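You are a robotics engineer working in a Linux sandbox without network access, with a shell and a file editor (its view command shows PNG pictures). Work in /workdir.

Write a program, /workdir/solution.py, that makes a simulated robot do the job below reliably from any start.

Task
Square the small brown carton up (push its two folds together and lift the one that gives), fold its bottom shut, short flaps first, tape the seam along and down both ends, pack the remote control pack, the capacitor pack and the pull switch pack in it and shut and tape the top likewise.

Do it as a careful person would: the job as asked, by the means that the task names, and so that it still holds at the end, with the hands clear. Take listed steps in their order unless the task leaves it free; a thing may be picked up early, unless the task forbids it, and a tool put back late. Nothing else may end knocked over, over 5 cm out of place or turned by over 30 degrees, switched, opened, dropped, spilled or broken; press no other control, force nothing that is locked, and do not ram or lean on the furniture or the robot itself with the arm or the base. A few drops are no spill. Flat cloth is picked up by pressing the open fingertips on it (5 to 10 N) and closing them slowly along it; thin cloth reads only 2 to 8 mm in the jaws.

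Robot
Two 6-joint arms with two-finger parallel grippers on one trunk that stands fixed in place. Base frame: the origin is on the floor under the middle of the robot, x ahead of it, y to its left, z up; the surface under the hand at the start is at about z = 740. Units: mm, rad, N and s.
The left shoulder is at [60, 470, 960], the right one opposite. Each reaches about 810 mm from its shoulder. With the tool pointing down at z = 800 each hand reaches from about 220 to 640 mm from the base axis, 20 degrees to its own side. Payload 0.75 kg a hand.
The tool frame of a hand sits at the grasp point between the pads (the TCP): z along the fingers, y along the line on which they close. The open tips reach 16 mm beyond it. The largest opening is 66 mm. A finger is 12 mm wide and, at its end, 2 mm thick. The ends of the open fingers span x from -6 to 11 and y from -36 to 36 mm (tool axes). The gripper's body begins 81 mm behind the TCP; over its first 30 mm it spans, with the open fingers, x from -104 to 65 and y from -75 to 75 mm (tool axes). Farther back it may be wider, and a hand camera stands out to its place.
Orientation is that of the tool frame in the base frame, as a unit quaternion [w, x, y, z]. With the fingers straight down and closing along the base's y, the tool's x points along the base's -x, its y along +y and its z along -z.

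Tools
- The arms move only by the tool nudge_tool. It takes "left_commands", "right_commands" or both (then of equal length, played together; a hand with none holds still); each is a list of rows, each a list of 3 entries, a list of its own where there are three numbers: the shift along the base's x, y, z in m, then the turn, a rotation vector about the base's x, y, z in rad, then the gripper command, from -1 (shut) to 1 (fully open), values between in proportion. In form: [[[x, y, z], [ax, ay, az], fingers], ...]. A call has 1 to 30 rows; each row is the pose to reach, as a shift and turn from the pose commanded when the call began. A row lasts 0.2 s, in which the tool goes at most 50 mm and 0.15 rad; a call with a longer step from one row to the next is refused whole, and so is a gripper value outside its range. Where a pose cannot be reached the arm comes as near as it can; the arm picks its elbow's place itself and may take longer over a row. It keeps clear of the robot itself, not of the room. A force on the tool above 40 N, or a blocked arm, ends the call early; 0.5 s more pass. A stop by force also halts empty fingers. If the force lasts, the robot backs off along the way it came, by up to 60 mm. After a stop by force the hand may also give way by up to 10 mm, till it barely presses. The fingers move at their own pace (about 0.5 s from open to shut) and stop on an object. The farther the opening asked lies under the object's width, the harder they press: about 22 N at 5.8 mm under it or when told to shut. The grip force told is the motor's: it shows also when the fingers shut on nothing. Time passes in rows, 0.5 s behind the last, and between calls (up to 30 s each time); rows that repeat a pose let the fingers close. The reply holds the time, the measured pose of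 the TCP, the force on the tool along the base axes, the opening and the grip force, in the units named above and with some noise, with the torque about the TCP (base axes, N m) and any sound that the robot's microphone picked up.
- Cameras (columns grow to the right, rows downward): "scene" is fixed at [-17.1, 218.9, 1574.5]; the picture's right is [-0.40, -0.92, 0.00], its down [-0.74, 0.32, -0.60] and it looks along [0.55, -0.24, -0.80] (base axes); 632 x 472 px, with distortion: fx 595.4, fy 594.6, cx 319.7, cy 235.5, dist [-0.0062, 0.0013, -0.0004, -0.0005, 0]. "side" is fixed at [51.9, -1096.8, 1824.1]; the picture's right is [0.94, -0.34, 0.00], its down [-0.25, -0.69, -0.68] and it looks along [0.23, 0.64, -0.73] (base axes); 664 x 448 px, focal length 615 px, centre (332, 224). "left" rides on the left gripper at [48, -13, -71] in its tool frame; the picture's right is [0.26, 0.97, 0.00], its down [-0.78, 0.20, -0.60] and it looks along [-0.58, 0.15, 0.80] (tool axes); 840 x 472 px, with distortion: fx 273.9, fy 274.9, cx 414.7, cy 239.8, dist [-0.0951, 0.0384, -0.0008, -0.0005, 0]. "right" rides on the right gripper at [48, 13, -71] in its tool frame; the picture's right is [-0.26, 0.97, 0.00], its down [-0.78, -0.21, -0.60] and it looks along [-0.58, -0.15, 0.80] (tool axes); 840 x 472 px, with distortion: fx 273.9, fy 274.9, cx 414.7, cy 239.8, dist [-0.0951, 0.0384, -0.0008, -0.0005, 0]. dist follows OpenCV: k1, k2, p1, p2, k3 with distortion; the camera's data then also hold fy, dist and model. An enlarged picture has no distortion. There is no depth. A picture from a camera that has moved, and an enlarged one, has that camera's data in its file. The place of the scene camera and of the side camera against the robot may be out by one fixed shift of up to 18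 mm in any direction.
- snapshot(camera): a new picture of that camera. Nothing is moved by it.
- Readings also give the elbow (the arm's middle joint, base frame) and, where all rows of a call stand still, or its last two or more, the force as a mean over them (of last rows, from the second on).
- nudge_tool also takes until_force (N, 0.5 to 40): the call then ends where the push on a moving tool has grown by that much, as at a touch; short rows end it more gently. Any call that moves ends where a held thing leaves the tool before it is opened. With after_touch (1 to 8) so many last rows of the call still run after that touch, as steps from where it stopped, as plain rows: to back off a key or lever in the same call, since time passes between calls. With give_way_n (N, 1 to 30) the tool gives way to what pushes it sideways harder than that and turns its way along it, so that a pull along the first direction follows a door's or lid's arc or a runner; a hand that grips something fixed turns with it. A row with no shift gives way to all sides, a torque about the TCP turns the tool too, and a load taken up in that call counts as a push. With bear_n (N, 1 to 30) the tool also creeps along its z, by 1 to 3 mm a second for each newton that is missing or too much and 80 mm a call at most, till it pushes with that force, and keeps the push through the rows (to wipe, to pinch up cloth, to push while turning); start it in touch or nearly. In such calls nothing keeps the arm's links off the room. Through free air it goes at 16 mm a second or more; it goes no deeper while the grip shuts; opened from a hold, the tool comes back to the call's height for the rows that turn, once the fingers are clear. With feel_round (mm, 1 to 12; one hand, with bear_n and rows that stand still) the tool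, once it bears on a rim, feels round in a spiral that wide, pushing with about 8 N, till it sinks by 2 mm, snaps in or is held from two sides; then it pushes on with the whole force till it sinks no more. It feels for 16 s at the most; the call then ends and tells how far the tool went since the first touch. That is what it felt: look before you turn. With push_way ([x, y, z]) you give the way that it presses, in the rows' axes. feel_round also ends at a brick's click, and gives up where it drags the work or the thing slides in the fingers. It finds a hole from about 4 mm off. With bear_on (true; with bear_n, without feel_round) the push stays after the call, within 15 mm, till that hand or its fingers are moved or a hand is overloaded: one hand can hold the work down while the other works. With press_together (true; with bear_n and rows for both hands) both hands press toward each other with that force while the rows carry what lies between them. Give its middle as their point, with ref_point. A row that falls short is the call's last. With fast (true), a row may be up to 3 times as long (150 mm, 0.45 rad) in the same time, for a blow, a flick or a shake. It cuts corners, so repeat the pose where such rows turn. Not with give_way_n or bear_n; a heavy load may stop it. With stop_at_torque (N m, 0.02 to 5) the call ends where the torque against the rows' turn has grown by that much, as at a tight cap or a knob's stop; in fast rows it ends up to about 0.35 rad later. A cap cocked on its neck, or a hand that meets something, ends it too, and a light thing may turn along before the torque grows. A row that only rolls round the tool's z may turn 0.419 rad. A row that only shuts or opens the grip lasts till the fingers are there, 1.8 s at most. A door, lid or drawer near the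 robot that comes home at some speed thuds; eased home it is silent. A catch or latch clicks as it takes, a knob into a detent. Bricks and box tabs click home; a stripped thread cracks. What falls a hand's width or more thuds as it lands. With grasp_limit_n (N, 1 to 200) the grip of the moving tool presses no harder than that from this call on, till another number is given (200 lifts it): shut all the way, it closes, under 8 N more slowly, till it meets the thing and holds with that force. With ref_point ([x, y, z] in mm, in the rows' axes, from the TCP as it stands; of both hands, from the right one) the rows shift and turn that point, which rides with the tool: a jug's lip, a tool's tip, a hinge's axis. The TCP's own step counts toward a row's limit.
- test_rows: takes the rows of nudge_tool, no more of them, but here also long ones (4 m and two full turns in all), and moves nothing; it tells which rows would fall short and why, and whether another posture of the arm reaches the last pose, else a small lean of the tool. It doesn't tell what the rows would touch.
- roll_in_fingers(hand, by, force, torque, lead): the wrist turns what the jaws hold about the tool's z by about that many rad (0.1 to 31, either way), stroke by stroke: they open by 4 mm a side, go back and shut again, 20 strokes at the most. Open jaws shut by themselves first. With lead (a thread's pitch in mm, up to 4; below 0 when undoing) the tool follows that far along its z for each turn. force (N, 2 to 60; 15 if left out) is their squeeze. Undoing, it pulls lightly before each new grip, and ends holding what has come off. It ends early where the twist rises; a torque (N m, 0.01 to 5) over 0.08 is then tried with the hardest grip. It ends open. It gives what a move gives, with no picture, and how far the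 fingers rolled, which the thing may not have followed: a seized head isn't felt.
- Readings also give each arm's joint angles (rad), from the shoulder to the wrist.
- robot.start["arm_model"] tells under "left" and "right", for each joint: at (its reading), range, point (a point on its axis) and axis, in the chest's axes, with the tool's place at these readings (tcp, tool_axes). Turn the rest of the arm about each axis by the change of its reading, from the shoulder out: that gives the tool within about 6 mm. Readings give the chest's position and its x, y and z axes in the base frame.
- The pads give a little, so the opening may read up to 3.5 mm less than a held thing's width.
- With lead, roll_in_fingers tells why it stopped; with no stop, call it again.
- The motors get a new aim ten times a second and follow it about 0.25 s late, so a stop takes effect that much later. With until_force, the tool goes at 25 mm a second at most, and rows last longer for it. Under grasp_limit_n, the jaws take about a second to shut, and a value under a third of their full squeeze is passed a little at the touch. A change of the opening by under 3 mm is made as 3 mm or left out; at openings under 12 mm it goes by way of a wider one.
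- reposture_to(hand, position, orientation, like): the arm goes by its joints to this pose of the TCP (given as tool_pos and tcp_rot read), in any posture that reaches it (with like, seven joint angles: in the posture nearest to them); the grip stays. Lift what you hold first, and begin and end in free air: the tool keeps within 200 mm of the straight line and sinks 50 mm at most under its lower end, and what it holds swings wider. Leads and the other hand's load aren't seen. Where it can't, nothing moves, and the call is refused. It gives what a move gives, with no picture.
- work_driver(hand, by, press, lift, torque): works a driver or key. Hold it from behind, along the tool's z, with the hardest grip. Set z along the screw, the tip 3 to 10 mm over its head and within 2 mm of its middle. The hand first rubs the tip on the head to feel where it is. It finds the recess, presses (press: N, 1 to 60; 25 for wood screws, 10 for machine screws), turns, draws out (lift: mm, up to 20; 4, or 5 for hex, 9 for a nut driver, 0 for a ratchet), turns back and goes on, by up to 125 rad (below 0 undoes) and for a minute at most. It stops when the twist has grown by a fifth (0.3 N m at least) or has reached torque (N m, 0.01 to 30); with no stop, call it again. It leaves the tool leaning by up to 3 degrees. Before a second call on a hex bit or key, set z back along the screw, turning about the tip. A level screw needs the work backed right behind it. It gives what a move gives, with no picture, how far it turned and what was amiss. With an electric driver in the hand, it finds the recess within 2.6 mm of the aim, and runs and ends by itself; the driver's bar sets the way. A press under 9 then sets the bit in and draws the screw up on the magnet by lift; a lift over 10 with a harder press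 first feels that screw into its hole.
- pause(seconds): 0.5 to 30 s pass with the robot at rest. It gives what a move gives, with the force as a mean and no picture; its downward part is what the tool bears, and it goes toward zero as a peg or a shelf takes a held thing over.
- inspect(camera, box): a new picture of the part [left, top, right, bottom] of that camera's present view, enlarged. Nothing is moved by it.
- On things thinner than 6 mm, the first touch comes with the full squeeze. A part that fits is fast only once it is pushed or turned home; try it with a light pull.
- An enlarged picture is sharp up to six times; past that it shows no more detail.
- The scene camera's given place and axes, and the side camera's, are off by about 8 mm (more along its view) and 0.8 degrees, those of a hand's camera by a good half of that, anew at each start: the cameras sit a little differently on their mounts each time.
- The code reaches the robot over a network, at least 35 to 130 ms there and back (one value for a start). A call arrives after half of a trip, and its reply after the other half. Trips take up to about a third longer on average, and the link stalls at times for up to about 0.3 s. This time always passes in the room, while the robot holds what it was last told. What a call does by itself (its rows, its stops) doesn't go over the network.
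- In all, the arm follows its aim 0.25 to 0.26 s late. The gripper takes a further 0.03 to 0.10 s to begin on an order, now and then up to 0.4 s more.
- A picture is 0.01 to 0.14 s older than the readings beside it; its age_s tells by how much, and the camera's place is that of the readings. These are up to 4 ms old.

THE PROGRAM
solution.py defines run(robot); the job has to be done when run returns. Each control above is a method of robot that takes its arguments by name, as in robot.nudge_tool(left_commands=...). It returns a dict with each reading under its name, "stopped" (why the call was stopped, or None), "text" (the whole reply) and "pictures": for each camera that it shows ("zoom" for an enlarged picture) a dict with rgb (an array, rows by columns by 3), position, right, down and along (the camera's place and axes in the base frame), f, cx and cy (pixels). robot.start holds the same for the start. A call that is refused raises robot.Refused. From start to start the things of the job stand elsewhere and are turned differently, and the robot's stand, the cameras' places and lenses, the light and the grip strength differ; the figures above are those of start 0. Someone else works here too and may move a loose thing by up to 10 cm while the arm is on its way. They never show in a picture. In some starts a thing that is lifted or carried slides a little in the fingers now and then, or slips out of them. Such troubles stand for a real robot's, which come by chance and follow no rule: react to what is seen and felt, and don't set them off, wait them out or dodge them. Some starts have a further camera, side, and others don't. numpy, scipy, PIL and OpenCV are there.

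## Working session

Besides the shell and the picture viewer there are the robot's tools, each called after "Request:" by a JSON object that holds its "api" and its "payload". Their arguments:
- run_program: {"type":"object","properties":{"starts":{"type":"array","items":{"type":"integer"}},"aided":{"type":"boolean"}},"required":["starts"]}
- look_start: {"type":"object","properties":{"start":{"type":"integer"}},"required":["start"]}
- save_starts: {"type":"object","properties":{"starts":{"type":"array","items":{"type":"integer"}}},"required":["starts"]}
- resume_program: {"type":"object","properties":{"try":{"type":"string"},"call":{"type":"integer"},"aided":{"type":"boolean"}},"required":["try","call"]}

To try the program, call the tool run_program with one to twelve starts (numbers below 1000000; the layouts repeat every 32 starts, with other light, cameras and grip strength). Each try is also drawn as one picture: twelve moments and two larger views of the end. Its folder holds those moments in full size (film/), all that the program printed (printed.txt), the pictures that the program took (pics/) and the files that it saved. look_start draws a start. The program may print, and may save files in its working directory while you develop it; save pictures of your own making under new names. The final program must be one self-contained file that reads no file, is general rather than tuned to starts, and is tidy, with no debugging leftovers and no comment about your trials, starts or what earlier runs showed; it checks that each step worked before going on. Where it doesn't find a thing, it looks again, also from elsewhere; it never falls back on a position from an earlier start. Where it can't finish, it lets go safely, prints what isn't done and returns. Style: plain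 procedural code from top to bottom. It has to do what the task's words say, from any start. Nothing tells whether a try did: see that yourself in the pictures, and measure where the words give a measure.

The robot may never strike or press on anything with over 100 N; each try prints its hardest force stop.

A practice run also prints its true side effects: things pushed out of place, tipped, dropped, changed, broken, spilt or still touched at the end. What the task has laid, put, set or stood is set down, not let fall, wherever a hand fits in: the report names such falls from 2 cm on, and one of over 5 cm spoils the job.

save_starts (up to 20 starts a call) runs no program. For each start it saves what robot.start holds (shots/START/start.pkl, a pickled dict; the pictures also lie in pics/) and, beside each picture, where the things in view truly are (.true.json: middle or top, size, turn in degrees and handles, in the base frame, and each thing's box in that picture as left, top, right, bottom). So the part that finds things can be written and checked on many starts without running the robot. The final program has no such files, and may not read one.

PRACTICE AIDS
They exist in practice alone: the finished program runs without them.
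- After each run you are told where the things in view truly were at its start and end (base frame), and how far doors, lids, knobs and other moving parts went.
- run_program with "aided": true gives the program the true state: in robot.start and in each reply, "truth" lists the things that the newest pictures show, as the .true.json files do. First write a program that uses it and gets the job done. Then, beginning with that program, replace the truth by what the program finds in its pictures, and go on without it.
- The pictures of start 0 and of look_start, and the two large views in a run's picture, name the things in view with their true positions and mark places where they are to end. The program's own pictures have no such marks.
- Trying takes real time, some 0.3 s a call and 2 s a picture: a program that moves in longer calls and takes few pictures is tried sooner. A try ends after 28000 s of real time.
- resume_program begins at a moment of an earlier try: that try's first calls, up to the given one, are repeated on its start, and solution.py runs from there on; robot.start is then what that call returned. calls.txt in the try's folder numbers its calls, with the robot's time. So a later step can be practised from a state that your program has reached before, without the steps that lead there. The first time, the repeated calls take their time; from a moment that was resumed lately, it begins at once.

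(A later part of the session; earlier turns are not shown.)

Request:
{"api": "run_program", "payload": {"starts": [136], "aided": true}}

```text
start 136: the program ran to its end; ended at 329 s after 186 calls; force stops 0; side effects: none; picture: runs/099_start136/film.png
truly, at the start (base frame, mm): small brown carton middle [417.0, 63.0, 742.0], turned -98.0 degrees; remote control pack middle [571.0, -67.0, 755.0], turned -87.0 degrees; small brown carton inside top [373.0, 69.0, 818.0], turned -98.0 degrees; capacitor pack middle [565.0, -237.0, 759.0], turned -79.0 degrees; pull switch pack middle [446.0, -290.0, 757.0], turned -82.0 degrees; small brown carton right wall middle [391.0, -120.0, 744.0], turned to 2.0 degrees (shut 90.0, open 0.0); small brown carton back wall middle [396.0, -85.0, 751.0], turned to 178.0 degrees (shut 90.0, open 0.0); small brown carton right bottom flap middle [307.0, -108.0, 744.0], turned to -0.0 degrees (shut 90.0, open 0.0); small brown carton right top flap middle [476.0, -131.0, 744.0], turned to -0.0 degrees (shut 90.0, open 0.0); small brown carton back bottom flap middle [308.0, -73.0, 751.0], turned to 0.0 degrees (shut 90.0, open 0.0); small brown carton back top flap middle [484.0, -97.0, 751.0], turned to 0.0 degrees (shut 90.0, open 0.0); small brown carton left bottom flap middle [337.0, 110.0, 748.0], turned to 0.0 degrees (shut 90.0, open 0.0); small brown carton front bottom flap middle [329.0, 76.0, 742.0], turned to 0.0 degrees (shut 90.0, open 0.0); small brown carton left wall middle [421.0, 98.0, 748.0], turned to 2.0 degrees (shut 90.0, open 0.0); small brown carton left top flap middle [506.0, 87.0, 748.0], turned to 0.0 degrees (shut 90.0, open 0.0); small brown carton front top flap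 middle [505.0, 51.0, 742.0], turned to 0.0 degrees (shut 90.0, open 0.0)
truly, at the end (base frame, mm): small brown carton middle [305.0, 47.0, 742.0], turned -80.0 degrees; remote control pack middle [571.0, -67.0, 755.0], turned -87.0 degrees; small brown carton inside top [261.0, 40.0, 818.0], turned -80.0 degrees; capacitor pack middle [565.0, -237.0, 759.0], turned -79.0 degrees; pull switch pack middle [446.0, -290.0, 757.0], turned -82.0 degrees; red tape gun middle [424.0, 331.0, 769.0], turned 0.0 degrees; small brown carton right wall middle [338.0, -135.0, 744.0], turned to 2.0 degrees (shut 90.0, open 0.0); small brown carton right bottom flap middle [254.0, -150.0, 744.0], turned to -0.0 degrees (shut 90.0, open 0.0); small brown carton back wall middle [332.0, -100.0, 751.0], turned to 178.0 degrees (shut 90.0, open 0.0); small brown carton back bottom flap middle [244.0, -116.0, 751.0], turned to 0.0 degrees (shut 90.0, open 0.0); small brown carton right top flap middle [421.0, -120.0, 744.0], turned to -0.0 degrees (shut 90.0, open 0.0); small brown carton left top flap middle [383.0, 97.0, 748.0], turned to 0.0 degrees (shut 90.0, open 0.0); small brown carton back top flap middle [419.0, -85.0, 751.0], turned to 0.0 degrees (shut 90.0, open 0.0); small brown carton left wall middle [299.0, 82.0, 748.0], turned to 2.0 degrees (shut 90.0, open 0.0); small brown carton front top flap middle [393.0, 63.0, 742.0], turned to 0.0 degrees (shut 90.0, open 0.0); small brown carton left bottom flap middle [216.0, 67.0, 748.0], turned to 0.0 degrees (shut 90.0, open 0.0)
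truly, parts that move: small brown carton right wall turns from 90 (shut) to 0 (open) degrees: 2 at the start, 2 to 2 on the way, 2 at the end; small brown carton back wall turns from 90 (shut) to 0 (open) degrees: 178 at the start, 178 to 178 on the way, 178 at the end; small brown carton right bottom flap turns from 90 (shut) to 0 (open) degrees: -0 at the start, -0 to -0 on the way, -0 at the end; small brown carton right top flap turns from 90 (shut) to 0 (open) degrees: -0 at the start, -0 to -0 on the way, -0 at the end; small brown carton back bottom flap turns from 90 (shut) to 0 (open) degrees: 0 at the start, 0 to 0 on the way, 0 at the end; small brown carton back top flap turns from 90 (shut) to 0 (open) degrees: 0 at the start, 0 to 0 on the way, 0 at the end; small brown carton left bottom flap turns from 90 (shut) to 0 (open) degrees: 0 at the start, 0 to 0 on the way, 0 at the end; small brown carton front bottom flap turns from 90 (shut) to 0 (open) degrees: 0 at the start, 0 to 0 on the way, 0 at the end
```

```bash
cd /workdir; cat runs/099_start136/log.txt | head -100; wc -l src/*.py
```

```text
survey [405 -9 83] gauge [-0.8 2.0 0.4] edge 189.0 [-2 0 1 0] [0 1 0 0] [2 0 0 0] [-1 -1 -2 0]
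01 slide_flat call 43 t 70 [310 60 90]
    carton [318 60 91 4 -1 1 7 -10] m0.88 | off [-1 1 0 2 -1 1 7 -10] dz 0
02 open_carton call 58 t 98 0
While trying to square the carton up: the fold did not give
03 back_off call 68 t 117
    carton [317 48 91 5 3 13 5 -7] m0.86 | off [-2 0 0 3 3 13 5 -7] dz 0
04 open_carton call 78 t 133 1
While trying to square the carton up: the fold did not give
05 back_off call 88 t 154
    carton [316 35 92 4 2 13 4 -8] m0.87 | off [-2 1 -1 2 2 13 4 -8] dz 0
06 open_carton call 98 t 170 2
While trying to square the carton up: the fold did not give
07 back_off call 108 t 190
    carton [316 24 94 4 0 12 3 -4] m0.83 | off [-1 1 0 2 0 12 3 -4] dz 0
08 open_carton call 118 t 207 3
While trying to square the carton up: the fold did not give
09 back_off call 128 t 228
    carton [316 -1 97 4 1 1 3 -7] m0.86
10 open_carton call 138 t 244 4
While trying to square the carton up: the fold did not give
11 back_off call 148 t 264
    carton [317 -19 99 5 4 1 4 -5] m0.88
12 open_carton call 158 t 280 5
While trying to square the carton up: the fold did not give
13 back_off call 168 t 301
    carton [317 -24 100 4 3 0 6 -7] m0.89
Stopped: could not square the carton up. Not done: square the carton up.
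14 back_off call 178 t 317
END call 186 t 329 real 252
    32 src/dev0.py
   122 src/dev1.py
   349 src/p1_base.py
   603 src/p2_vision.py
   415 src/p3_steps.py
   459 src/p4_tape.py
   158 src/p5_job.py
    20 src/x1.py
    19 src/x2.py
     6 src/x3.py
    68 src/x4.py
    19 src/x5.py
     3 src/x6.py
  2273 total
```

```bash
cd /workdir; cat src/p1_base.py
```

```text
"""Erects a small carton, tapes its bottom, packs three packs in it and tapes its top.

Units are mm, N and degrees (joint angles in rad), in the robot's base frame.
"""
import cv2
import numpy as np
from scipy.optimize import least_squares, minimize
from scipy.spatial.transform import Rotation

# ---------------------------------------------------------------- geometry


def V(*a):
    return np.array(a, float)


O, X, Y, Z = V(0, 0, 0), V(1, 0, 0), V(0, 1, 0), V(0, 0, 1)
TABLE = 740.0
norm = np.linalg.norm


def unit(v):
    return np.asarray(v, float) / norm(v)


def sind(d):
    return np.sin(np.radians(d))


def cosd(d):
    return np.cos(np.radians(d))


def wrap(d, period=360):
    return (d + period / 2) % period - period / 2


def rotvec(v):
    return cv2.Rodrigues(np.asarray(v, float))[0]


def logrot(R):
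    return Rotation.from_matrix(R).as_rotvec()


def turn(axis, d):
    return rotvec(unit(axis) * np.radians(d))


def ry(d):
    c, s = cosd(d), sind(d)
    return np.array([[c, 0, s], [0, 1, 0], [-s, 0, c]])


def rz(d):
    c, s = cosd(d), sind(d)
    return np.array([[c, -s, 0], [s, c, 0], [0, 0, 1]])


def heading(d):
    return V(cosd(d), sind(d), 0)


def frame(z, y):
    """Tool axes with the fingers along z, closing as nearly along y as they can."""
    z = unit(z)
    y = unit(y - z * (y @ z))
    return np.column_stack([np.cross(y, z), y, z])


def lean(d, by, roll=0):
    """Tool axes that point down, leaning `by` toward the level direction d, jaws across d."""
    return frame(unit(d) * sind(by) - Z * cosd(by), np.cross(Z, d)) @ rz(roll)


def grid(*axes):
    return np.stack(np.meshgrid(*axes, indexing='ij'), -1).reshape(-1, len(axes)).astype(float)


# ---------------------------------------------------------------- arm model

HANDS = ('left', 'right')
SIDE = {'left': 1, 'right': -1}
SHOULDER = {'left': V(60, 470, 960), 'right': V(60, -470, 960)}
MIRROR = {'left': V(-1, 1, 1, -1, 1, -1), 'right': V(1, 1, 1, 1, 1, 1)}
UPPER_ARM, ELBOW_BEND, FOREARM, HAND = 305.9, 0.196, 300.0, 199.7
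JOINT_MIN = V(-3.054, -1.815, 0.035, -3.054, -1.832, -3.054)
JOINT_MAX = V(3.054, 1.221, 3.106, 3.054, 2.199, 3.054)
STIFFNESS = V(80, 280, 270, 70, 140, 10) * 1000          # N mm / rad
FRICTION = V(.0024, .0117, .0096, .0038, .0043, .0034)   # rad by which a joint trails
REACH = 598                                              # shoulder to wrist
TIP = V(0, 0, 16)


def forward(h, a):
    """TCP, tool axes, Jacobian and the joints' places for six joint angles."""
    a = np.degrees(a)
    R1 = rz(a[0])
    shoulder = SHOULDER[h]
    elbow = shoulder + R1 @ ry(a[1] + np.degrees(ELBOW_BEND))[:, 2] * UPPER_ARM
    R3 = R1 @ ry(a[1] + a[2])
    wrist = elbow + R3[:, 2] * FOREARM
    R4 = R3 @ rz(a[3])
    R = R4 @ ry(a[4]) @ rz(a[5])
    p = wrist + R[:, 2] * HAND
    axes = np.array([Z, R1[:, 1], R1[:, 1], R3[:, 2], R4[:, 1], R[:, 2]])
    joints = np.array([shoulder, shoulder, elbow, wrist, wrist, wrist])
    return p, R, np.vstack([np.cross(axes, p - joints).T, axes.T]), joints


def tool(h, a):
    return forward(h, a)[:2]


def wrist_reach(h, p, R):
    return norm(p - R[:, 2] * HAND - SHOULDER[h])


def drawn_in(h, p, R):
    """The pose, brought toward the shoulder on the level as far as it takes to be within easy reach."""
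    d = p - R[:, 2] * HAND - SHOULDER[h]
    return p - unit(d * (1, 1, 0)) * max(0, norm(d[:2]) - np.sqrt((REACH - 18) ** 2 - d[2] ** 2)), R


def inverse(h, p, R, flipped):
    """Joint angles for a pose, with the wrist bent one way or, flipped, the other."""
    d = p - R[:, 2] * HAND - SHOULDER[h]
    elbow = np.arccos(np.clip((d @ d - UPPER_ARM ** 2 - FOREARM ** 2) / (2 * UPPER_ARM * FOREARM), -1, 1))
    rise = np.arctan2(np.hypot(d[0], d[1]), d[2])
    rise -= np.arctan2(FOREARM * np.sin(elbow), UPPER_ARM + FOREARM * np.cos(elbow))
    a1, a2, a3 = np.arctan2(d[1], d[0]), rise - ELBOW_BEND, elbow + ELBOW_BEND
    M = (rz(np.degrees(a1)) @ ry(np.degrees(a2 + a3))).T @ R
    s = -1 if flipped else 1
    return V(a1, a2, a3, np.arctan2(s * M[1, 2], s * M[0, 2]), s * np.arccos(np.clip(M[2, 2], -1, 1)),
             np.arctan2(s * M[2, 1], -s * M[2, 0]))


def inverse_near(h, p, R, near):
    """The joint angles for a pose that follow on from `near` without a jump."""
    both = [inverse(h, p, R, flipped) for flipped in (False, True)]
    for a in both:
        a[[3, 5]] = near[[3, 5]] + wrap(a[[3, 5]] - near[[3, 5]], 2 * np.pi)
    return min(both, key=lambda a: np.abs(a - near).sum())


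def reachable(h, p, R, a):
    return wrist_reach(h, p, R) < REACH and np.all(a > JOINT_MIN) and np.all(a < JOINT_MAX)


def within_reach(h, p, R):
    return reachable(h, p, R, inverse(h, p, R, False))


def sag(h, a):
    """How far the arm's own weight turns each joint from its command."""
    p, _, J, joints = forward(h, a)

    def moment(d):
        return np.cross(d, -Z * 1e-6) @ J[3:]
    return (moment(joints[2] - joints[0]) * V(0, 23, 0, 0, 0, 0)
            + moment(joints[3] - joints).diagonal() * V(0, 30.4, 28, 0, 0, 0)
            + moment(p - joints[3]) * V(0, 13.6, 12.5, 38, 18.3, 0))


# ---------------------------------------------------------------- motion
# A waypoint is (TCP, tool axes, grip, push); None, or a short tuple, keeps what there is.
# The push is a force on the world, made by commanding the soft joints that much too far.

STATE = {}
ARM = {h: {} for h in HANDS}


def call(name, **arguments):
    """One robot call; keeps its readings and what was heard."""
    reply = getattr(STATE['robot'], name)(**arguments)
    if 'left_tool_pos' in reply:
        take_readings(reply)
    STATE['heard'] += ' '.join(line for line in reply['text'].split('\n') if line.startswith('heard'))
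    return reply


def take_readings(reply):
    for h, arm in ARM.items():
        w, x, y, z = reply[h + '_tcp_rot']
        told = V(*reply[h + '_joint angles'])[[0, 1, 3, 4, 5, 6]] * MIRROR[h]
        finer = inverse_near(h, V(*reply[h + '_tool_pos']), Rotation.from_quat([x, y, z, w]).as_matrix(), told)
        arm['read'] = finer if np.abs(finer - told).max() < .004 else told
        arm['p'], arm['R'] = tool(h, arm['read'] + arm['offset'])
        arm['opening'], arm['force'] = reply[h + '_opening'], V(*reply[h + '_force'])


def begin(robot):
    STATE.clear()
    STATE.update(robot=robot, heard='')
    for arm in ARM.values():
        arm.clear()
        arm.update(offset=np.zeros(6), grip=1.0, push_at=O, load=0.0, load_at=O)
    take_readings(robot.start)
    for h in HANDS:
        hold_still(h)


def set_aim(h, a, **more):
    ARM[h].update(aim=a, **more)
    ARM[h]['aim_p'], ARM[h]['aim_R'] = tool(h, a)


def reposture(h, a, trail):
    arm = ARM[h]
    command = a - arm['offset'] - sag(h, a) + trail + lead(h, a, O)
    p, R = tool(h, command)
    x, y, z, w = Rotation.from_matrix(R).as_quat()
    reply = call('reposture_to', hand=h, position=p.tolist(), orientation=[float(v) for v in (w, x, y, z)],
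                 like=np.insert(command * MIRROR[h], 2, 0).tolist())
    set_aim(h, a, command=(p, R), trail=trail, trim=np.zeros(6), push=O)
    return reply


def hold_still(h):
    """Makes the place where the arm is its aim, with no push."""
    reposture(h, ARM[h]['read'] + ARM[h]['offset'], np.zeros(6))


def lead(h, a, push):
    """The joint offsets that give this push and bear the load in the hand."""
    arm = ARM[h]
    _, R, J, _ = forward(h, a)
    pairs = (push, arm['push_at']), (Z * arm['load'], arm['load_at'])
    return sum(J.T @ np.r_[f, np.cross(R @ r, f)] for f, r in pairs) / STIFFNESS


def command_rows(h, rows):
    """nudge_tool rows for rows of (joint angles, grip, push), and the arm's state behind them."""
    arm = ARM[h]
    p0, R0 = last_p, last_R = arm['command']
    before, trail = arm['aim'] + lead(h, arm['aim'], arm['push']), arm['trail']
    out = []
    for a, grip, push in rows:
        led = a + lead(h, a, push)
        trail, before = np.clip(trail + 4 * (led - before), -FRICTION, FRICTION), led
        p, R = tool(h, led - arm['offset'] - sag(h, a) + trail + arm['trim'])
        step, spin = p - last_p, logrot(R @ last_R.T)
        last_p = last_p + step * min(1, 49.5 / (norm(step) + 1e-9))
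        last_R = rotvec(spin * min(1, .148 / (norm(spin) + 1e-9))) @ last_R
        out.append([((last_p - p0) / 1000).tolist(), logrot(last_R @ R0.T).tolist(), float(grip)])
    return out, dict(a=a, command=(last_p, last_R), trail=trail, grip=grip, push=push)


def play(rows, **options):
    for i in range(0, len(next(iter(rows.values()))), 30):
        made = {h: command_rows(h, rows[h][i:i + 30]) for h in rows}
        reply = call('nudge_tool', **{h + '_commands': made[h][0] for h in rows}, **options)
        for h in rows:
            set_aim(h, **made[h][1])
        if reply['stopped']:
            for h in HANDS:
                hold_still(h)
            raise RuntimeError('an arm was stopped: ' + str(reply['stopped']))


def plan_rows(ways, step, spin, by_joints):
    """Rows of (joint angles, grip, push) that take the hands through their waypoints together."""
    now = {h: (ARM[h]['aim_p'], ARM[h]['aim_R'], ARM[h]['grip'], ARM[h]['push']) for h in ways}
    angles = {h: ARM[h]['aim'] for h in ways}
    rows = {h: [] for h in ways}
    for goals in zip(*ways.values()):
        goal = {h: tuple(old if new is None else new for old, new in zip(now[h], tuple(g) + (None,) * 3))
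                for h, g in zip(ways, goals)}
        tracks, count = {}, 1
        for h in ways:
            (p0, R0), (p1, R1) = now[h][:2], goal[h][:2]
            track = [angles[h]]
            end = inverse(h, p1, R1, angles[h][4] < 0)
            for u in np.linspace(0, 1, 13)[1:]:
                if by_joints:
                    a = angles[h] + (end - angles[h]) * u
                    p, R = (p1, R1) if u == 1 else tool(h, a)
                else:
                    p, R = p0 + (p1 - p0) * u, rotvec(logrot(R1 @ R0.T) * u) @ R0
                    a = inverse_near(h, p, R, track[-1])
                if not reachable(h, p, R, a):
                    raise RuntimeError('the %s arm cannot reach %s' % (h, np.round(p)))
                pa, Ra = tool(h, track[-1])
                need = max(norm(p - pa) / step, norm(logrot(R @ Ra.T)) / spin, np.abs(a - track[-1]).max() / .16)
                count = max(count, int(np.ceil(12 * need - 1e-3)))
                track.append(a)
            tracks[h] = np.array(track)
        for h in ways:
            for u in np.arange(1, count + 1) / count:
                angles[h] = V(*[np.interp(u * 12, range(13), column) for column in tracks[h].T])
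                rows[h].append((angles[h], goal[h][2], now[h][3] + (goal[h][3] - now[h][3]) * u))
        now = goal
    return rows


def move(left=None, right=None, step=30, spin=.11, dwell=0, by_joints=False, **options):
    """Takes one hand or both through lists of waypoints, at `step` mm a row at the most."""
    ways = {h: way for h, way in zip(HANDS, (left, right)) if way}
    rows = plan_rows(ways, step, spin, by_joints)
    play({h: r + r[-1:] * dwell for h, r in rows.items()}, **options)


def go(h, *waypoints, **options):
    move(**{h: list(waypoints)}, **options)


def both(*pairs, **options):
    move([pair[0] for pair in pairs], [pair[1] for pair in pairs], **options)


def shift(h, d, **options):
    go(h, (ARM[h]['aim_p'] + d, None, None, O), **options)


def set_grip(h, grip, dwell=1, **options):
    go(h, (None, None, grip), dwell=dwell, **options)


def swing(h, p, R, grip=None, flipped=False):
    """Goes to a pose in free air by the joints, whatever posture the arm is in."""
    arm = ARM[h]
    a = inverse(h, p, R, flipped)
    if not reachable(h, p, R, a):
        raise RuntimeError('the %s arm cannot reach %s' % (h, np.round(p)))
    if grip is not None and grip != arm['grip']:
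        set_grip(h, grip, 0)
    reply = reposture(h, a, np.clip(4 * (a - arm['aim']), -FRICTION, FRICTION))
    if reply['stopped'] or np.abs(arm['read'] + arm['offset'] - a).max() > .1:
        hold_still(h)
        raise RuntimeError('the %s arm did not get to %s' % (h, np.round(p)))


def settle(*hands):
    """Corrects what the arms, in free air, are short of their aims."""
    hands = [h for h in hands if norm(ARM[h]['p'] - ARM[h]['aim_p']) > 1.5]
    for h in hands:
        arm = ARM[h]
        error = arm['aim'] - arm['offset'] - arm['read']
        taken_up = np.sign(error) * FRICTION * np.where(error * arm['trail'] > 0, 1, .7)
        arm['trail'] = np.where(np.abs(error) > .002, taken_up, arm['trail'])
        arm['trim'] = arm['trim'] + error * .7
    if hands:
        play({h: [(ARM[h]['aim'], ARM[h]['grip'], ARM[h]['push'])] for h in hands})


def wait(seconds):
    call('pause', seconds=seconds)
```

```bash
cd /workdir; cat src/p3_steps.py
```

```text
# ---------------------------------------------------------------- looking

# Where a camera goes to see the flat carton: x, y toward its own side, z, its picture's up, wrist flipped.
CALIBRATION_POSES = [(362, 227, 1062, 158, False), (238, 22, 1117, 177, False), (279, -38, 1111, 12, False),
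                     (490, 187, 1107, -39, False), (350, 210, 960, 100, False), (426, 190, 1023, 71, True),
                     (297, 50, 1057, 8, True), (330, 300, 1110, 90, False)]
BENCH = V(380, 20, TABLE)


def aim_camera(h, eye, target, up, above=18):
    """The tool pose that puts the hand's camera at `eye` with the target above its axis, clear of the fingers."""
    position, axes = ARM[h]['mount']
    R = frame(target - eye, -up) @ turn(X, -above) @ axes.T
    return eye - R @ position, R


def look_from(h, eye, target, up, flipped=False):
    """A list of the view from there; it is empty if the arm does not get there."""
    try:
        swing(h, *drawn_in(h, *aim_camera(h, eye, target, up)), grip=1, flipped=flipped)
    except STATE['troubles']:
        return []
    return [snapshot(h)]


def park(h):
    swing(h, *aim_camera(h, V(330, SIDE[h] * 360, 1110), BENCH, Z), grip=1)


def survey():
    """Calibrates on the flat carton and finds it, the gun, the packs and the table's edge; False if it can't."""
    for h in HANDS:
        park(h)
    views = []
    for h in HANDS:
        for x, y, z, up, flipped in CALIBRATION_POSES:
            views += look_from(h, V(x, SIDE[h] * y, z), BENCH, heading(-SIDE[h] * up), flipped)
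        park(h)
    place = V(*BENCH[:2], 90)
    place = calibrate_from(views, place + search(views[:2] + views[-2:], flat_carton(place), BENCH, BROWN, 200, 45, 14))
    if place is None:
        return False
    STATE.update(carton=carton_at(*place, 2), guesses=[], edge=table_edge(views[::3]), things={})
    left, right = ([view for view in views if view['name'] == h] for h in HANDS)
    for x, y in ((470, -130), (440, -300)):
        right += look_from('right', V(x, y, 1105), V(610, y, TABLE), -X)
    park('right')
    for name in (GUN, *PACKS):
        guess, span = (V(400, 350, 0), 200) if name == GUN else (V(550, -150, 90, 0), 280)
        place = fit_gun(left, guess, span, 60) if name == GUN else fit_pack(name, right, guess, span, [0])
        STATE['things'][name] = find_thing(name, guess, span) if place is None else place
    return True


def find_thing(name, guess, span, hands=HANDS):
    """Looks for a pack or the gun on the table, from one place after another, with the nearer hand first."""
    target, views, place = V(*guess[:2], TABLE + 20), [], None
    height = 1200 if name == GUN and span > 150 else 1100
    for h in hands if name == GUN else hands[::-1]:
        for back, aside, up in ((110, 40, -X), (60, 120, Z), (170, 100, -X), (-60, 120, Z)):
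            eye = V(np.clip(target[0] - back, 290, 520), SIDE[h] * max(SIDE[h] * target[1] + aside, 120), height)
            views = views[-1 - (name == GUN):] + look_from(h, eye, target, up)
            if len(views) > 1:
                seen = views, V(*guess), span
                place = fit_fallen_gun(*seen) if name == GUN else fit_pack(name, *seen, (0, 1))
            if place is not None:
                break
        if place is None or h == 'right' or name != GUN:
            park(h)
        if place is not None:
            STATE['things'][name] = place
            return place
    raise RuntimeError('the %s is not to be seen' % name)


def expect(*cartons):
    """Notes states that the carton may be in after what is about to be done, the likeliest first."""
    STATE['guesses'] = [*cartons, *STATE['guesses'], STATE['carton']][:4]


def see_carton(hands=HANDS):
    """The carton's state; it is looked at anew if it has been touched since the last look."""
    if not STATE['guesses']:
        return STATE['carton']
    views, fits, likeliest = [], [], STATE['guesses'][0]
    target = likeliest['middle']
    for *eye, enough in ((330, 300, 1120, .6), (430, 270, 1130, .6), (290, 380, 1060, .55), (360, 200, 1150, .48)):
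        views = views[-2:] + [view for h in hands for view in look_from(h, V(1, SIDE[h], 1) * eye, target, Z)]
        if len(views) > 1:
            guesses = STATE['guesses']
            if len(fits) > 1:
                knocked_by = search(views, likeliest['shape'], target, BROWN, 240, 75, 12)
                guesses = guesses + [altered(likeliest, slice(3), likeliest['fit'][:3] + knocked_by)]
            fits.append(fit_carton(views, guesses))
            carton, met = max(fits, key=lambda fit: fit[1])
            if met > enough:
                STATE.update(carton=carton, guesses=[])
                return carton
    raise RuntimeError('the carton is not to be made out')


# ---------------------------------------------------------------- choosing places

def hand_points(p, R, grip=1, push=None):
    opening = 33 * (grip + 1)
    body = [middle + grid(*[np.linspace(-1, 1, 6)] * 3) * half for middle, half in HAND_PARTS]
    return p + np.vstack(finger_points(1, opening) + finger_points(-1, opening) + body) @ R.T


def clearance(points, shapes):
    middles, axes, halves = (np.concatenate(part) for part in zip(*shapes))
    outside = np.abs(np.einsum('pnj,njk->pnk', points[:, None] - middles, axes)) - halves
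    return (norm(outside.clip(0), axis=2) + outside.max(2).clip(None, 0)).min(initial=100)


def obstacles(but=None):
    return [thing_at(name, place, True) for name, place in STATE['things'].items() if name != but]


def turning_points():
    """Points of the carton and of the hands on it, as it is turned over at the base's origin."""
    holds = (0, 0, 0, 20), (0, 90, 30, 25), (-45, 45, 30, 25), (-90, 0, 30, 25)
    hands = [hand_points(*pose) for hold in holds for pose in clamp(carton_at(0, 0, 90), *hold, gap=20)]
    return np.vstack(hands + [grid(np.linspace(-127, 132, 14), np.linspace(-118, 118, 13), [TABLE + 5])])


def opening_points():
    """Points of the flat carton and of the hands on it, and those of standing it up, which follows."""
    hands = [hand_points(*pose) for pose in fold_tips(carton_at(0, OPENING_SHIFT, 90, 2), 2, 0, 0)]
    flat = grid(np.linspace(-127, 131, 14), np.linspace(-185, 185, 19) + OPENING_SHIFT, [TABLE + 5])
    return np.vstack(hands + [flat, turning_points() + X * OPENING_DRIFT])


def roomiest(points, places=None, liked=V(350, 0, 0)):
    """The place (x, y) from which these points keep clear of all things, and that is near the one liked."""
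    def merit(place):
        return -sum(max(0, 16 - clearance(points + place, [other])) ** 2 for other in others) - norm(place - liked)
    points, others = points[points[:, 2] < TABLE + 80], obstacles()
    if places is None:
        places = grid(np.arange(max(305, STATE['edge'] + 75), 386, 5), np.arange(-130, 41, 5), [0])
    return max(places, key=merit)[:2]


def taping_place(carton):
    """Where the carton, its seam slanting from the left arm to the right, leaves room to take the gun.

    Once it stands on its taped bottom it is so low that the gun's nose must also keep off the robot's stand.
    """
    def merit(place):
        shape = carton_at(*place, 90, (45, 90, 45, 90), *carton['kind'])['shape']
        return min(clearance(hand, [shape]), 18) + place[1] / 4
    hand = np.vstack([hand_points(*gun_grasp(STATE['things'][GUN], up)) for up in (0, 40, 80)])
    x, y, yaw = (354, 0, 42) if carton['kind'][1] else (333, 20, 41)
    return max((V(max(x - d / 3, STATE['edge'] + 95), y - d, yaw - d / 8) for d in range(0, 36, 5)), key=merit)


def is_at(carton, place, within=15, turned=6):
    return norm(carton['fit'][:2] - place[:2]) < within and abs(carton['yaw'] - place[2]) < turned


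def approach(poses, flipped=False):
    """Brings both hands, one after the other, to their poses in free air."""
    for h, (p, R, grip, *_) in zip(HANDS, poses):
        try:
            swing(h, *drawn_in(h, p, R), grip, flipped)
        except STATE['robot'].Refused:
            swing(h, *drawn_in(h, p + V(0, SIDE[h] * 70, 70), R), grip, flipped)
            go(h, drawn_in(h, p, R))


def withdraw(up, outward=0):
    both([(*drawn_in(h, ARM[h]['aim_p'] + V(0, SIDE[h] * outward, up), ARM[h]['aim_R']), None, O) for h in HANDS])


# ---------------------------------------------------------------- squaring up

FRONT_CORNER = V(-1.6, 0, 16.2)    # of the shut fingers' end, when the tool leans
OPENING_SHIFT = 80                 # how far to the right the carton's middle goes as it is opened
OPENING_DRIFT = 16                 # and how far from the robot


def slide_flat(carton, place):
    """Slides the flat carton to (x, y, yaw) under two fingertips."""
    def tips(x, up, push):
        out = [heading(x[2]) * SIDE[h] for h in HANDS]
        return [(V(*x[:2], TABLE + 10 + up) + d * 120 - lean(-d, 10) @ TIP, lean(-d, 10), -1, push) for d in out]
    start = carton['fit'][:3]
    pull = np.r_[place[:2] - start[:2], 0] / max(norm(place[:2] - start[:2]) / 3.5, 5)
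    approach(tips(start, 80, O))
    both(tips(start, 12, O), step=20)
    settle(*HANDS)
    expect(carton_at(*place, 2))
    both(tips(start, 0, O), tips(start, 0, -Z * 9), step=5, dwell=1)
    both(*[tips(start + (place - start) * u, 0, pull - Z * 9) for u in np.linspace(0, 1, 6)], step=10, dwell=1)
    both(tips(place, 0, -Z * 5), tips(place, 5, O), tips(place, 60, O), step=12)


def fold_tips(carton, square, tipped, squeeze, lift=0):
    """Fingertips at the carton's two folds, once it is opened to `square` and tipped up about its right foot."""
    def travel(angle):
        return WIDE * (1 - cosd(angle) - np.interp(angle, (32, 85), (.152, 0))) * (angle > 32)
    u, wall = -carton['along'], square - tipped
    foot = V(*carton['fit'][:2], TABLE) + u * (LONG - WIDE * cosd(carton['square'])) / 2
    foot = foot + u * (travel(wall) - travel(carton['square']))
    low_fold = foot + LONG * (Z * sind(tipped) - u * cosd(tipped))
    high_fold = foot + WIDE * (u * cosd(wall) + Z * sind(wall))
    diagonal, skin = unit(high_fold - low_fold), u * BOARD * sind(wall)
    by = np.interp(square, (48, 85, 135), (21, 51, 56))
    left = low_fold - skin + Z * (lift + 9.6 * sind(by) + np.interp(square, (20, 45), (-1.5, 3)))
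    left_push = squeeze * diagonal * (1, 1, tipped > 0) - Z * np.interp(square, (6, 32), (7, 0)) * (lift == 0)
    right = high_fold + skin + Z * (lift - min(square / 4, 10 + tipped / 5, 14))
    RL, RR = lean(u, by), lean(-u, np.interp(square, (10, 60, 85, 110, 140), (11, 4, 4, 12, 30)))
    return [(left - RL @ FRONT_CORNER, RL, -1, left_push), (right - RR @ FRONT_CORNER, RR, -1, -squeeze * diagonal)]


def open_carton(carton, attempt):
    """Pushes the folds together, lifts the one that gives and bends the walls past square, so that they stay."""
    def apart(poses, left, right):
        return [(p + carton['along'] * by, *rest) for (p, *rest), by in zip(poses, (left, -right))]

    def fold_gap(key):
        return norm(np.subtract(*[ARM[h][key + 'p'] + ARM[h][key + 'R'] @ FRONT_CORNER for h in HANDS]))
    start = carton['square']
    approach(apart(fold_tips(carton, start, 0, 0, 70), 10, 12))
    both(apart(fold_tips(carton, start, 0, 0, 10), 7, 10), step=20)
    settle(*HANDS)
    opened = carton['fit'][:2] - carton['along'][:2] * OPENING_SHIFT
    expect(carton_at(*opened, carton['yaw'], 84), carton_at(*opened, carton['yaw'], 50), altered(carton, 3, 18))
    both(apart(fold_tips(carton, start, 0, 0), 7, 10), step=4, dwell=1)
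    carton = carton_at(*(carton['middle'] + carton['along'] * 7)[:2], carton['yaw'], start)
    squeezes = (2, 6, 12, 20, 32, 45, 58, 72, 85), np.array((22, 22, 21, 17, 14, 11, 9, 8, 7))
    first = np.interp(start, *squeezes) * (1 + .15 * attempt)
    go('right', apart(fold_tips(carton, start, 0, 4), 0, -4)[1], step=5)
    both(*[fold_tips(carton, start, 0, first * share) for share in (.3, .6, .85, 1)], step=4, dwell=1)
    for angles in ((6, 12, 20, 32), (45, 58), (72, 85)):
        way = [fold_tips(carton, a, 0, min(first, np.interp(a, *squeezes) + 3 * attempt * (a < 25)))
               for a in angles if a > start]
        if way:
            both(*way, step=7, dwell=1)
            if start < 30 and angles[0] < 60 and abs(fold_gap('') - fold_gap('aim_')) > 16:
                raise RuntimeError('the fold did not give')
    both(*[fold_tips(carton, 85 + tipped, tipped, 6) for tipped in (0, 10, 20, 30, 40, 51)], step=12)
    wait(10)
    both(*[fold_tips(carton, 95 + .8 * tipped, tipped, tipped / 10) for tipped in (50, 40, 30, 20, 10, 0)], step=12)
    both(apart(fold_tips(carton, 95, 0, 0, 10), 40, 45), apart(fold_tips(carton, 95, 0, 0, 120), 60, 70), step=20)


# ---------------------------------------------------------------- turning and moving the carton

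def clamp(carton, tipped, roll, out, up, squeeze=0, gap=0, lift=0):
    """Both hands on the short walls, with the carton's near end tipped up by that much from lying.

    The fingertips are `out` and `up` from the walls' middles, as the carton lies.
    """
    away, along, upward = (rz(carton['yaw'] - 90) @ ry(tipped)).T
    height = 78 * cosd(tipped) + (127 if tipped > 0 else -54) * sind(tipped) + lift
    back = rz(carton['yaw'] - 90) @ ry(roll) @ Z
    poses = []
    for h in HANDS:
        inward = -SIDE[h] * along
        R = turn(np.cross(Z, inward), 6) @ frame(inward, np.cross(back, inward))
        tip = V(*carton['fit'][:2], TABLE + height) - inward * (113.3 + gap) + away * out + upward * up
        poses.append((tip - R @ TIP, R, .2, inward * squeeze))
    return poses


def quarter_turn(carton, start, end, roll, out, up, result):
    """Rolls the carton, held by its short walls, over one edge; it goes a little aside first if things lie near."""
    def hands(tipped, *more):
        return clamp(carton, tipped, roll + tipped - start, out, up, *more)
    here = V(*carton['fit'][:2], 0)
    place = roomiest(turning_points(), here + grid([0], np.arange(-30, 31, 5), [0]), here)
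    approach(hands(start, 0, 30, 120), flipped=True)
    both(hands(start, 0, 20), spin=.14)
    settle(*HANDS)
    expect(altered(result, slice(2), place))
    both(hands(start), hands(start, 8), step=6, dwell=1)
    carton = altered(carton, slice(2), place)
    both(hands(start, 8, 0, 12), step=6)
    both(*[hands(tipped, 8, 0, 12) for tipped in np.linspace(start, end, 9)], step=15, spin=.1)
    both(hands(end, 8), hands(end), hands(end, 0, 20, 5), step=6)
    both(hands(end, 0, 50, 130))


def shove(carton, place):
    """Moves the standing carton to (x, y, yaw) between the open fingers, at two of its corners."""
    def cage(x, up, gap):
        t, poses = heading(x[2]), []
        for h in HANDS:
            out = SIDE[h] * unit(t + np.cross(Z, t))
            corner = V(*x[:2], carton['middle'][2] + 19 + up) + SIDE[h] * (t * 113.3 + np.cross(Z, t) * 78.3)
            poses.append((corner - out * (27 - gap) - lean(-out, 20) @ TIP, lean(-out, 20), 1, O))
        return poses
    start = carton['fit'][:3]
    end = place + V(0, 0, np.clip(place[2] - start[2], -5, 5))
    approach(cage(start, 85, 15))
    settle(*HANDS)
    expect(altered(carton, slice(3), place))
    both(cage(start, 0, 15), *[cage(start + (end - start) * u, 0, 0) for u in np.linspace(0, 1, 7)], step=12, dwell=1)
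    both(cage(place, 0, 15), cage(place, 85, 15), step=20)


def drag(carton, place):
    """Moves the standing carton to (x, y, yaw) by its two short flaps."""
    def pinch(x, up, grip):
        t, poses = heading(x[2]), []
        for h in HANDS:
            out, angle = SIDE[h] * t, carton['flaps'][2 + SIDE[h]]
            by, aside = (32, 20) if h == 'left' else (10, 0)
            R = turn(t, -by) @ frame(out * sind(angle - 3) - Z * cosd(angle - 3), t)
            hinge = V(*x[:2], carton['middle'][2] + 47.5) + out * 111.7 + np.cross(Z, t) * aside
            poses.append((hinge + 42 * (Z * cosd(angle) - out * sind(angle)) + Z * up, R, grip))
        return poses
    start = carton['fit'][:3]
    approach(pinch(start, 100, .3))
    both(pinch(start, 55, .3))
    settle(*HANDS)
    expect(altered(carton, slice(3), place))
    both(pinch(start, 0, .3), step=15)
    both(pinch(start, 0, -1), dwell=1, grasp_limit_n=200)
    both(*[pinch(start + (place - start) * u, 1, -1) for u in np.linspace(0, 1, 7)], step=10, spin=.06, dwell=1)
    both(pinch(place, 1, .3), dwell=1)
    both(pinch(place, 55, .3))
    withdraw(55)


# ---------------------------------------------------------------- flaps

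def flap_point(carton, h, long, angle, radius, off):
    """A point `off` outside a flap on that hand's side, `radius` from its hinge, and the flap's outward normal."""
    out = SIDE[h] * carton['across' if long else 'along']
    hinge = carton['middle'] + (out * 76.6 + Z * 50.5 if long else out * 110 + Z * 47.5)
    normal = Z * sind(angle) + out * cosd(angle)
    return hinge + radius * (Z * cosd(angle) - out * sind(angle)) + off * normal, normal


def fold_short_flaps(carton, attempt):
    """Folds both short flaps well past shut and holds them, so that they spring back no farther than shut."""
    def tips(angle, radius, off, push):
        poses = []
        for h in HANDS:
            point, normal = flap_point(carton, h, False, max(angle, carton['flaps'][2 + SIDE[h]] - 4), radius, 3 + off)
            R = lean(-SIDE[h] * carton['along'], 15, -90)
            point, R = point - R[:, 0] * 12, turn(np.cross(R[:, 0], Z), -7) @ R
            poses.append((point - R @ TIP, R, -1, -push * normal))
        return poses

    def radius(angle):
        return np.interp(max(angle, carton['fit'][SHORT_FLAPS].max()), (10, 30, 60, 100), (58, 55, 48, 42))
    before = tips(-20, radius(0), 22, 0)
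    approach([(p + Z * 70, *rest) for p, *rest in before])
    both(before)
    settle(*HANDS)
    expect(altered(carton, SHORT_FLAPS, 84))
    both(*[tips(a, radius(a), 0, push) for a, push in ((0, 0), (5, 2), (10, 4), (20, 4), (30, 4), (45, 4))], step=3.5)
    both(*[tips(a, radius(a), 0, 4) for a in (60, 80, 100, 120, 135, 146)], step=7)
    wait(14 + 8 * attempt)
    both(*[tips(a, 42, 0, 0) for a in np.linspace(146, 60, 5)], tips(60, 45, 30, 0), step=15)
    withdraw(85)


def spread_long_flaps(carton):
    """Bends both long flaps out and down, so that a hand gets into the carton."""
    def tips(angle, radius=52, off=0, push=0):
        poses = []
        for h in HANDS:
            point, normal = flap_point(carton, h, True, min(angle, carton['flaps'][1 + SIDE[h]]), radius, -4 - off)
            R = lean(-SIDE[h] * carton['along'], 35)
            poses.append((point - R @ TIP, R, -1, push * normal))
        return poses
    before = tips(20, off=14)
    approach([(p + Z * 75, *rest) for p, *rest in before])
    settle(*HANDS)
    expect(altered(carton, LONG_FLAPS, -77))
    both(before, step=15)
    both(*[tips(-a, push=min(7, a / 8)) for a in range(0, 121, 15)], step=8)
    wait(6)
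    both(*[tips(-a, off=off) for a, off in ((100, 0), (80, 5), (60, 10), (40, 20))], step=15)
    withdraw(70, 40)


def holding_pose(carton, up=0, press=0, back=0, opening=66, roll=0):
    """The right hand with a fingertip on each long flap, near the far end."""
    d = rz(52) @ carton['along']
    R = turn(d, roll) @ lean(d, 40, 180)
    tip = carton['middle'] + carton['along'] * 80 - carton['across'] * 21 + Z * (55.5 + up)
    return tip - R @ V(0, opening / 2, 16), R, opening / 33 - 1, -Z * press - carton['along'] * back


def fold_long_flaps(carton):
    """Folds both long flaps shut; the right hand takes both over and stays, holding them down."""
    def tips(angle, off=0, push=0):
        poses = []
        for h in HANDS:
            now = max(angle, carton['flaps'][1 + SIDE[h]])
            more, face = np.interp(now, (-45, 0), (14, 0)), max(now, -35)
            point, normal = flap_point(carton, h, True, face, 55, off + 4 - SIDE[h])
            point += flap_point(carton, h, True, now, 76, 3)[0] - flap_point(carton, h, True, face, 76, 3)[0]
            R = (lean(rz(-135) @ carton['along'], 42 + more) if h == 'left' else
                 lean(rz(52) @ carton['along'], 40 + more, 180))
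            poses.append((point + carton['along'] * 80 - R @ TIP, R, -1, -push * normal))
        return poses
    start = carton['fit'][LONG_FLAPS].min()
    before = tips(start, 25)
    approach([(p + Z * 70, *rest) for p, *rest in before])
    both(before)
    settle(*HANDS)
    expect(altered(carton, slice(4, 8), 90), altered(carton, LONG_FLAPS, 45))
    schedule = zip((-65, -50, -35, -20, 0, 5, 15, 30, 45, 60, 75, 90), (3, 4, 4, 5, 5, 6, 9, 9, 8, 8, 9, 11))
    both(tips(start), *[tips(a, 0, push) for a, push in schedule if a > start], step=5.5)
    go('right', *[holding_pose(carton, 2, 9, 0, opening, 12) for opening in np.linspace(0, 66, 12)])
    go('right', holding_pose(carton, 0, 20), spin=.05, dwell=1)
    away = ARM['left']['aim_p'] + carton['across'] * 60 + carton['along'] * 30 + Z * 110
    go('left', tips(90, 10)[0], (away,), step=20)
```

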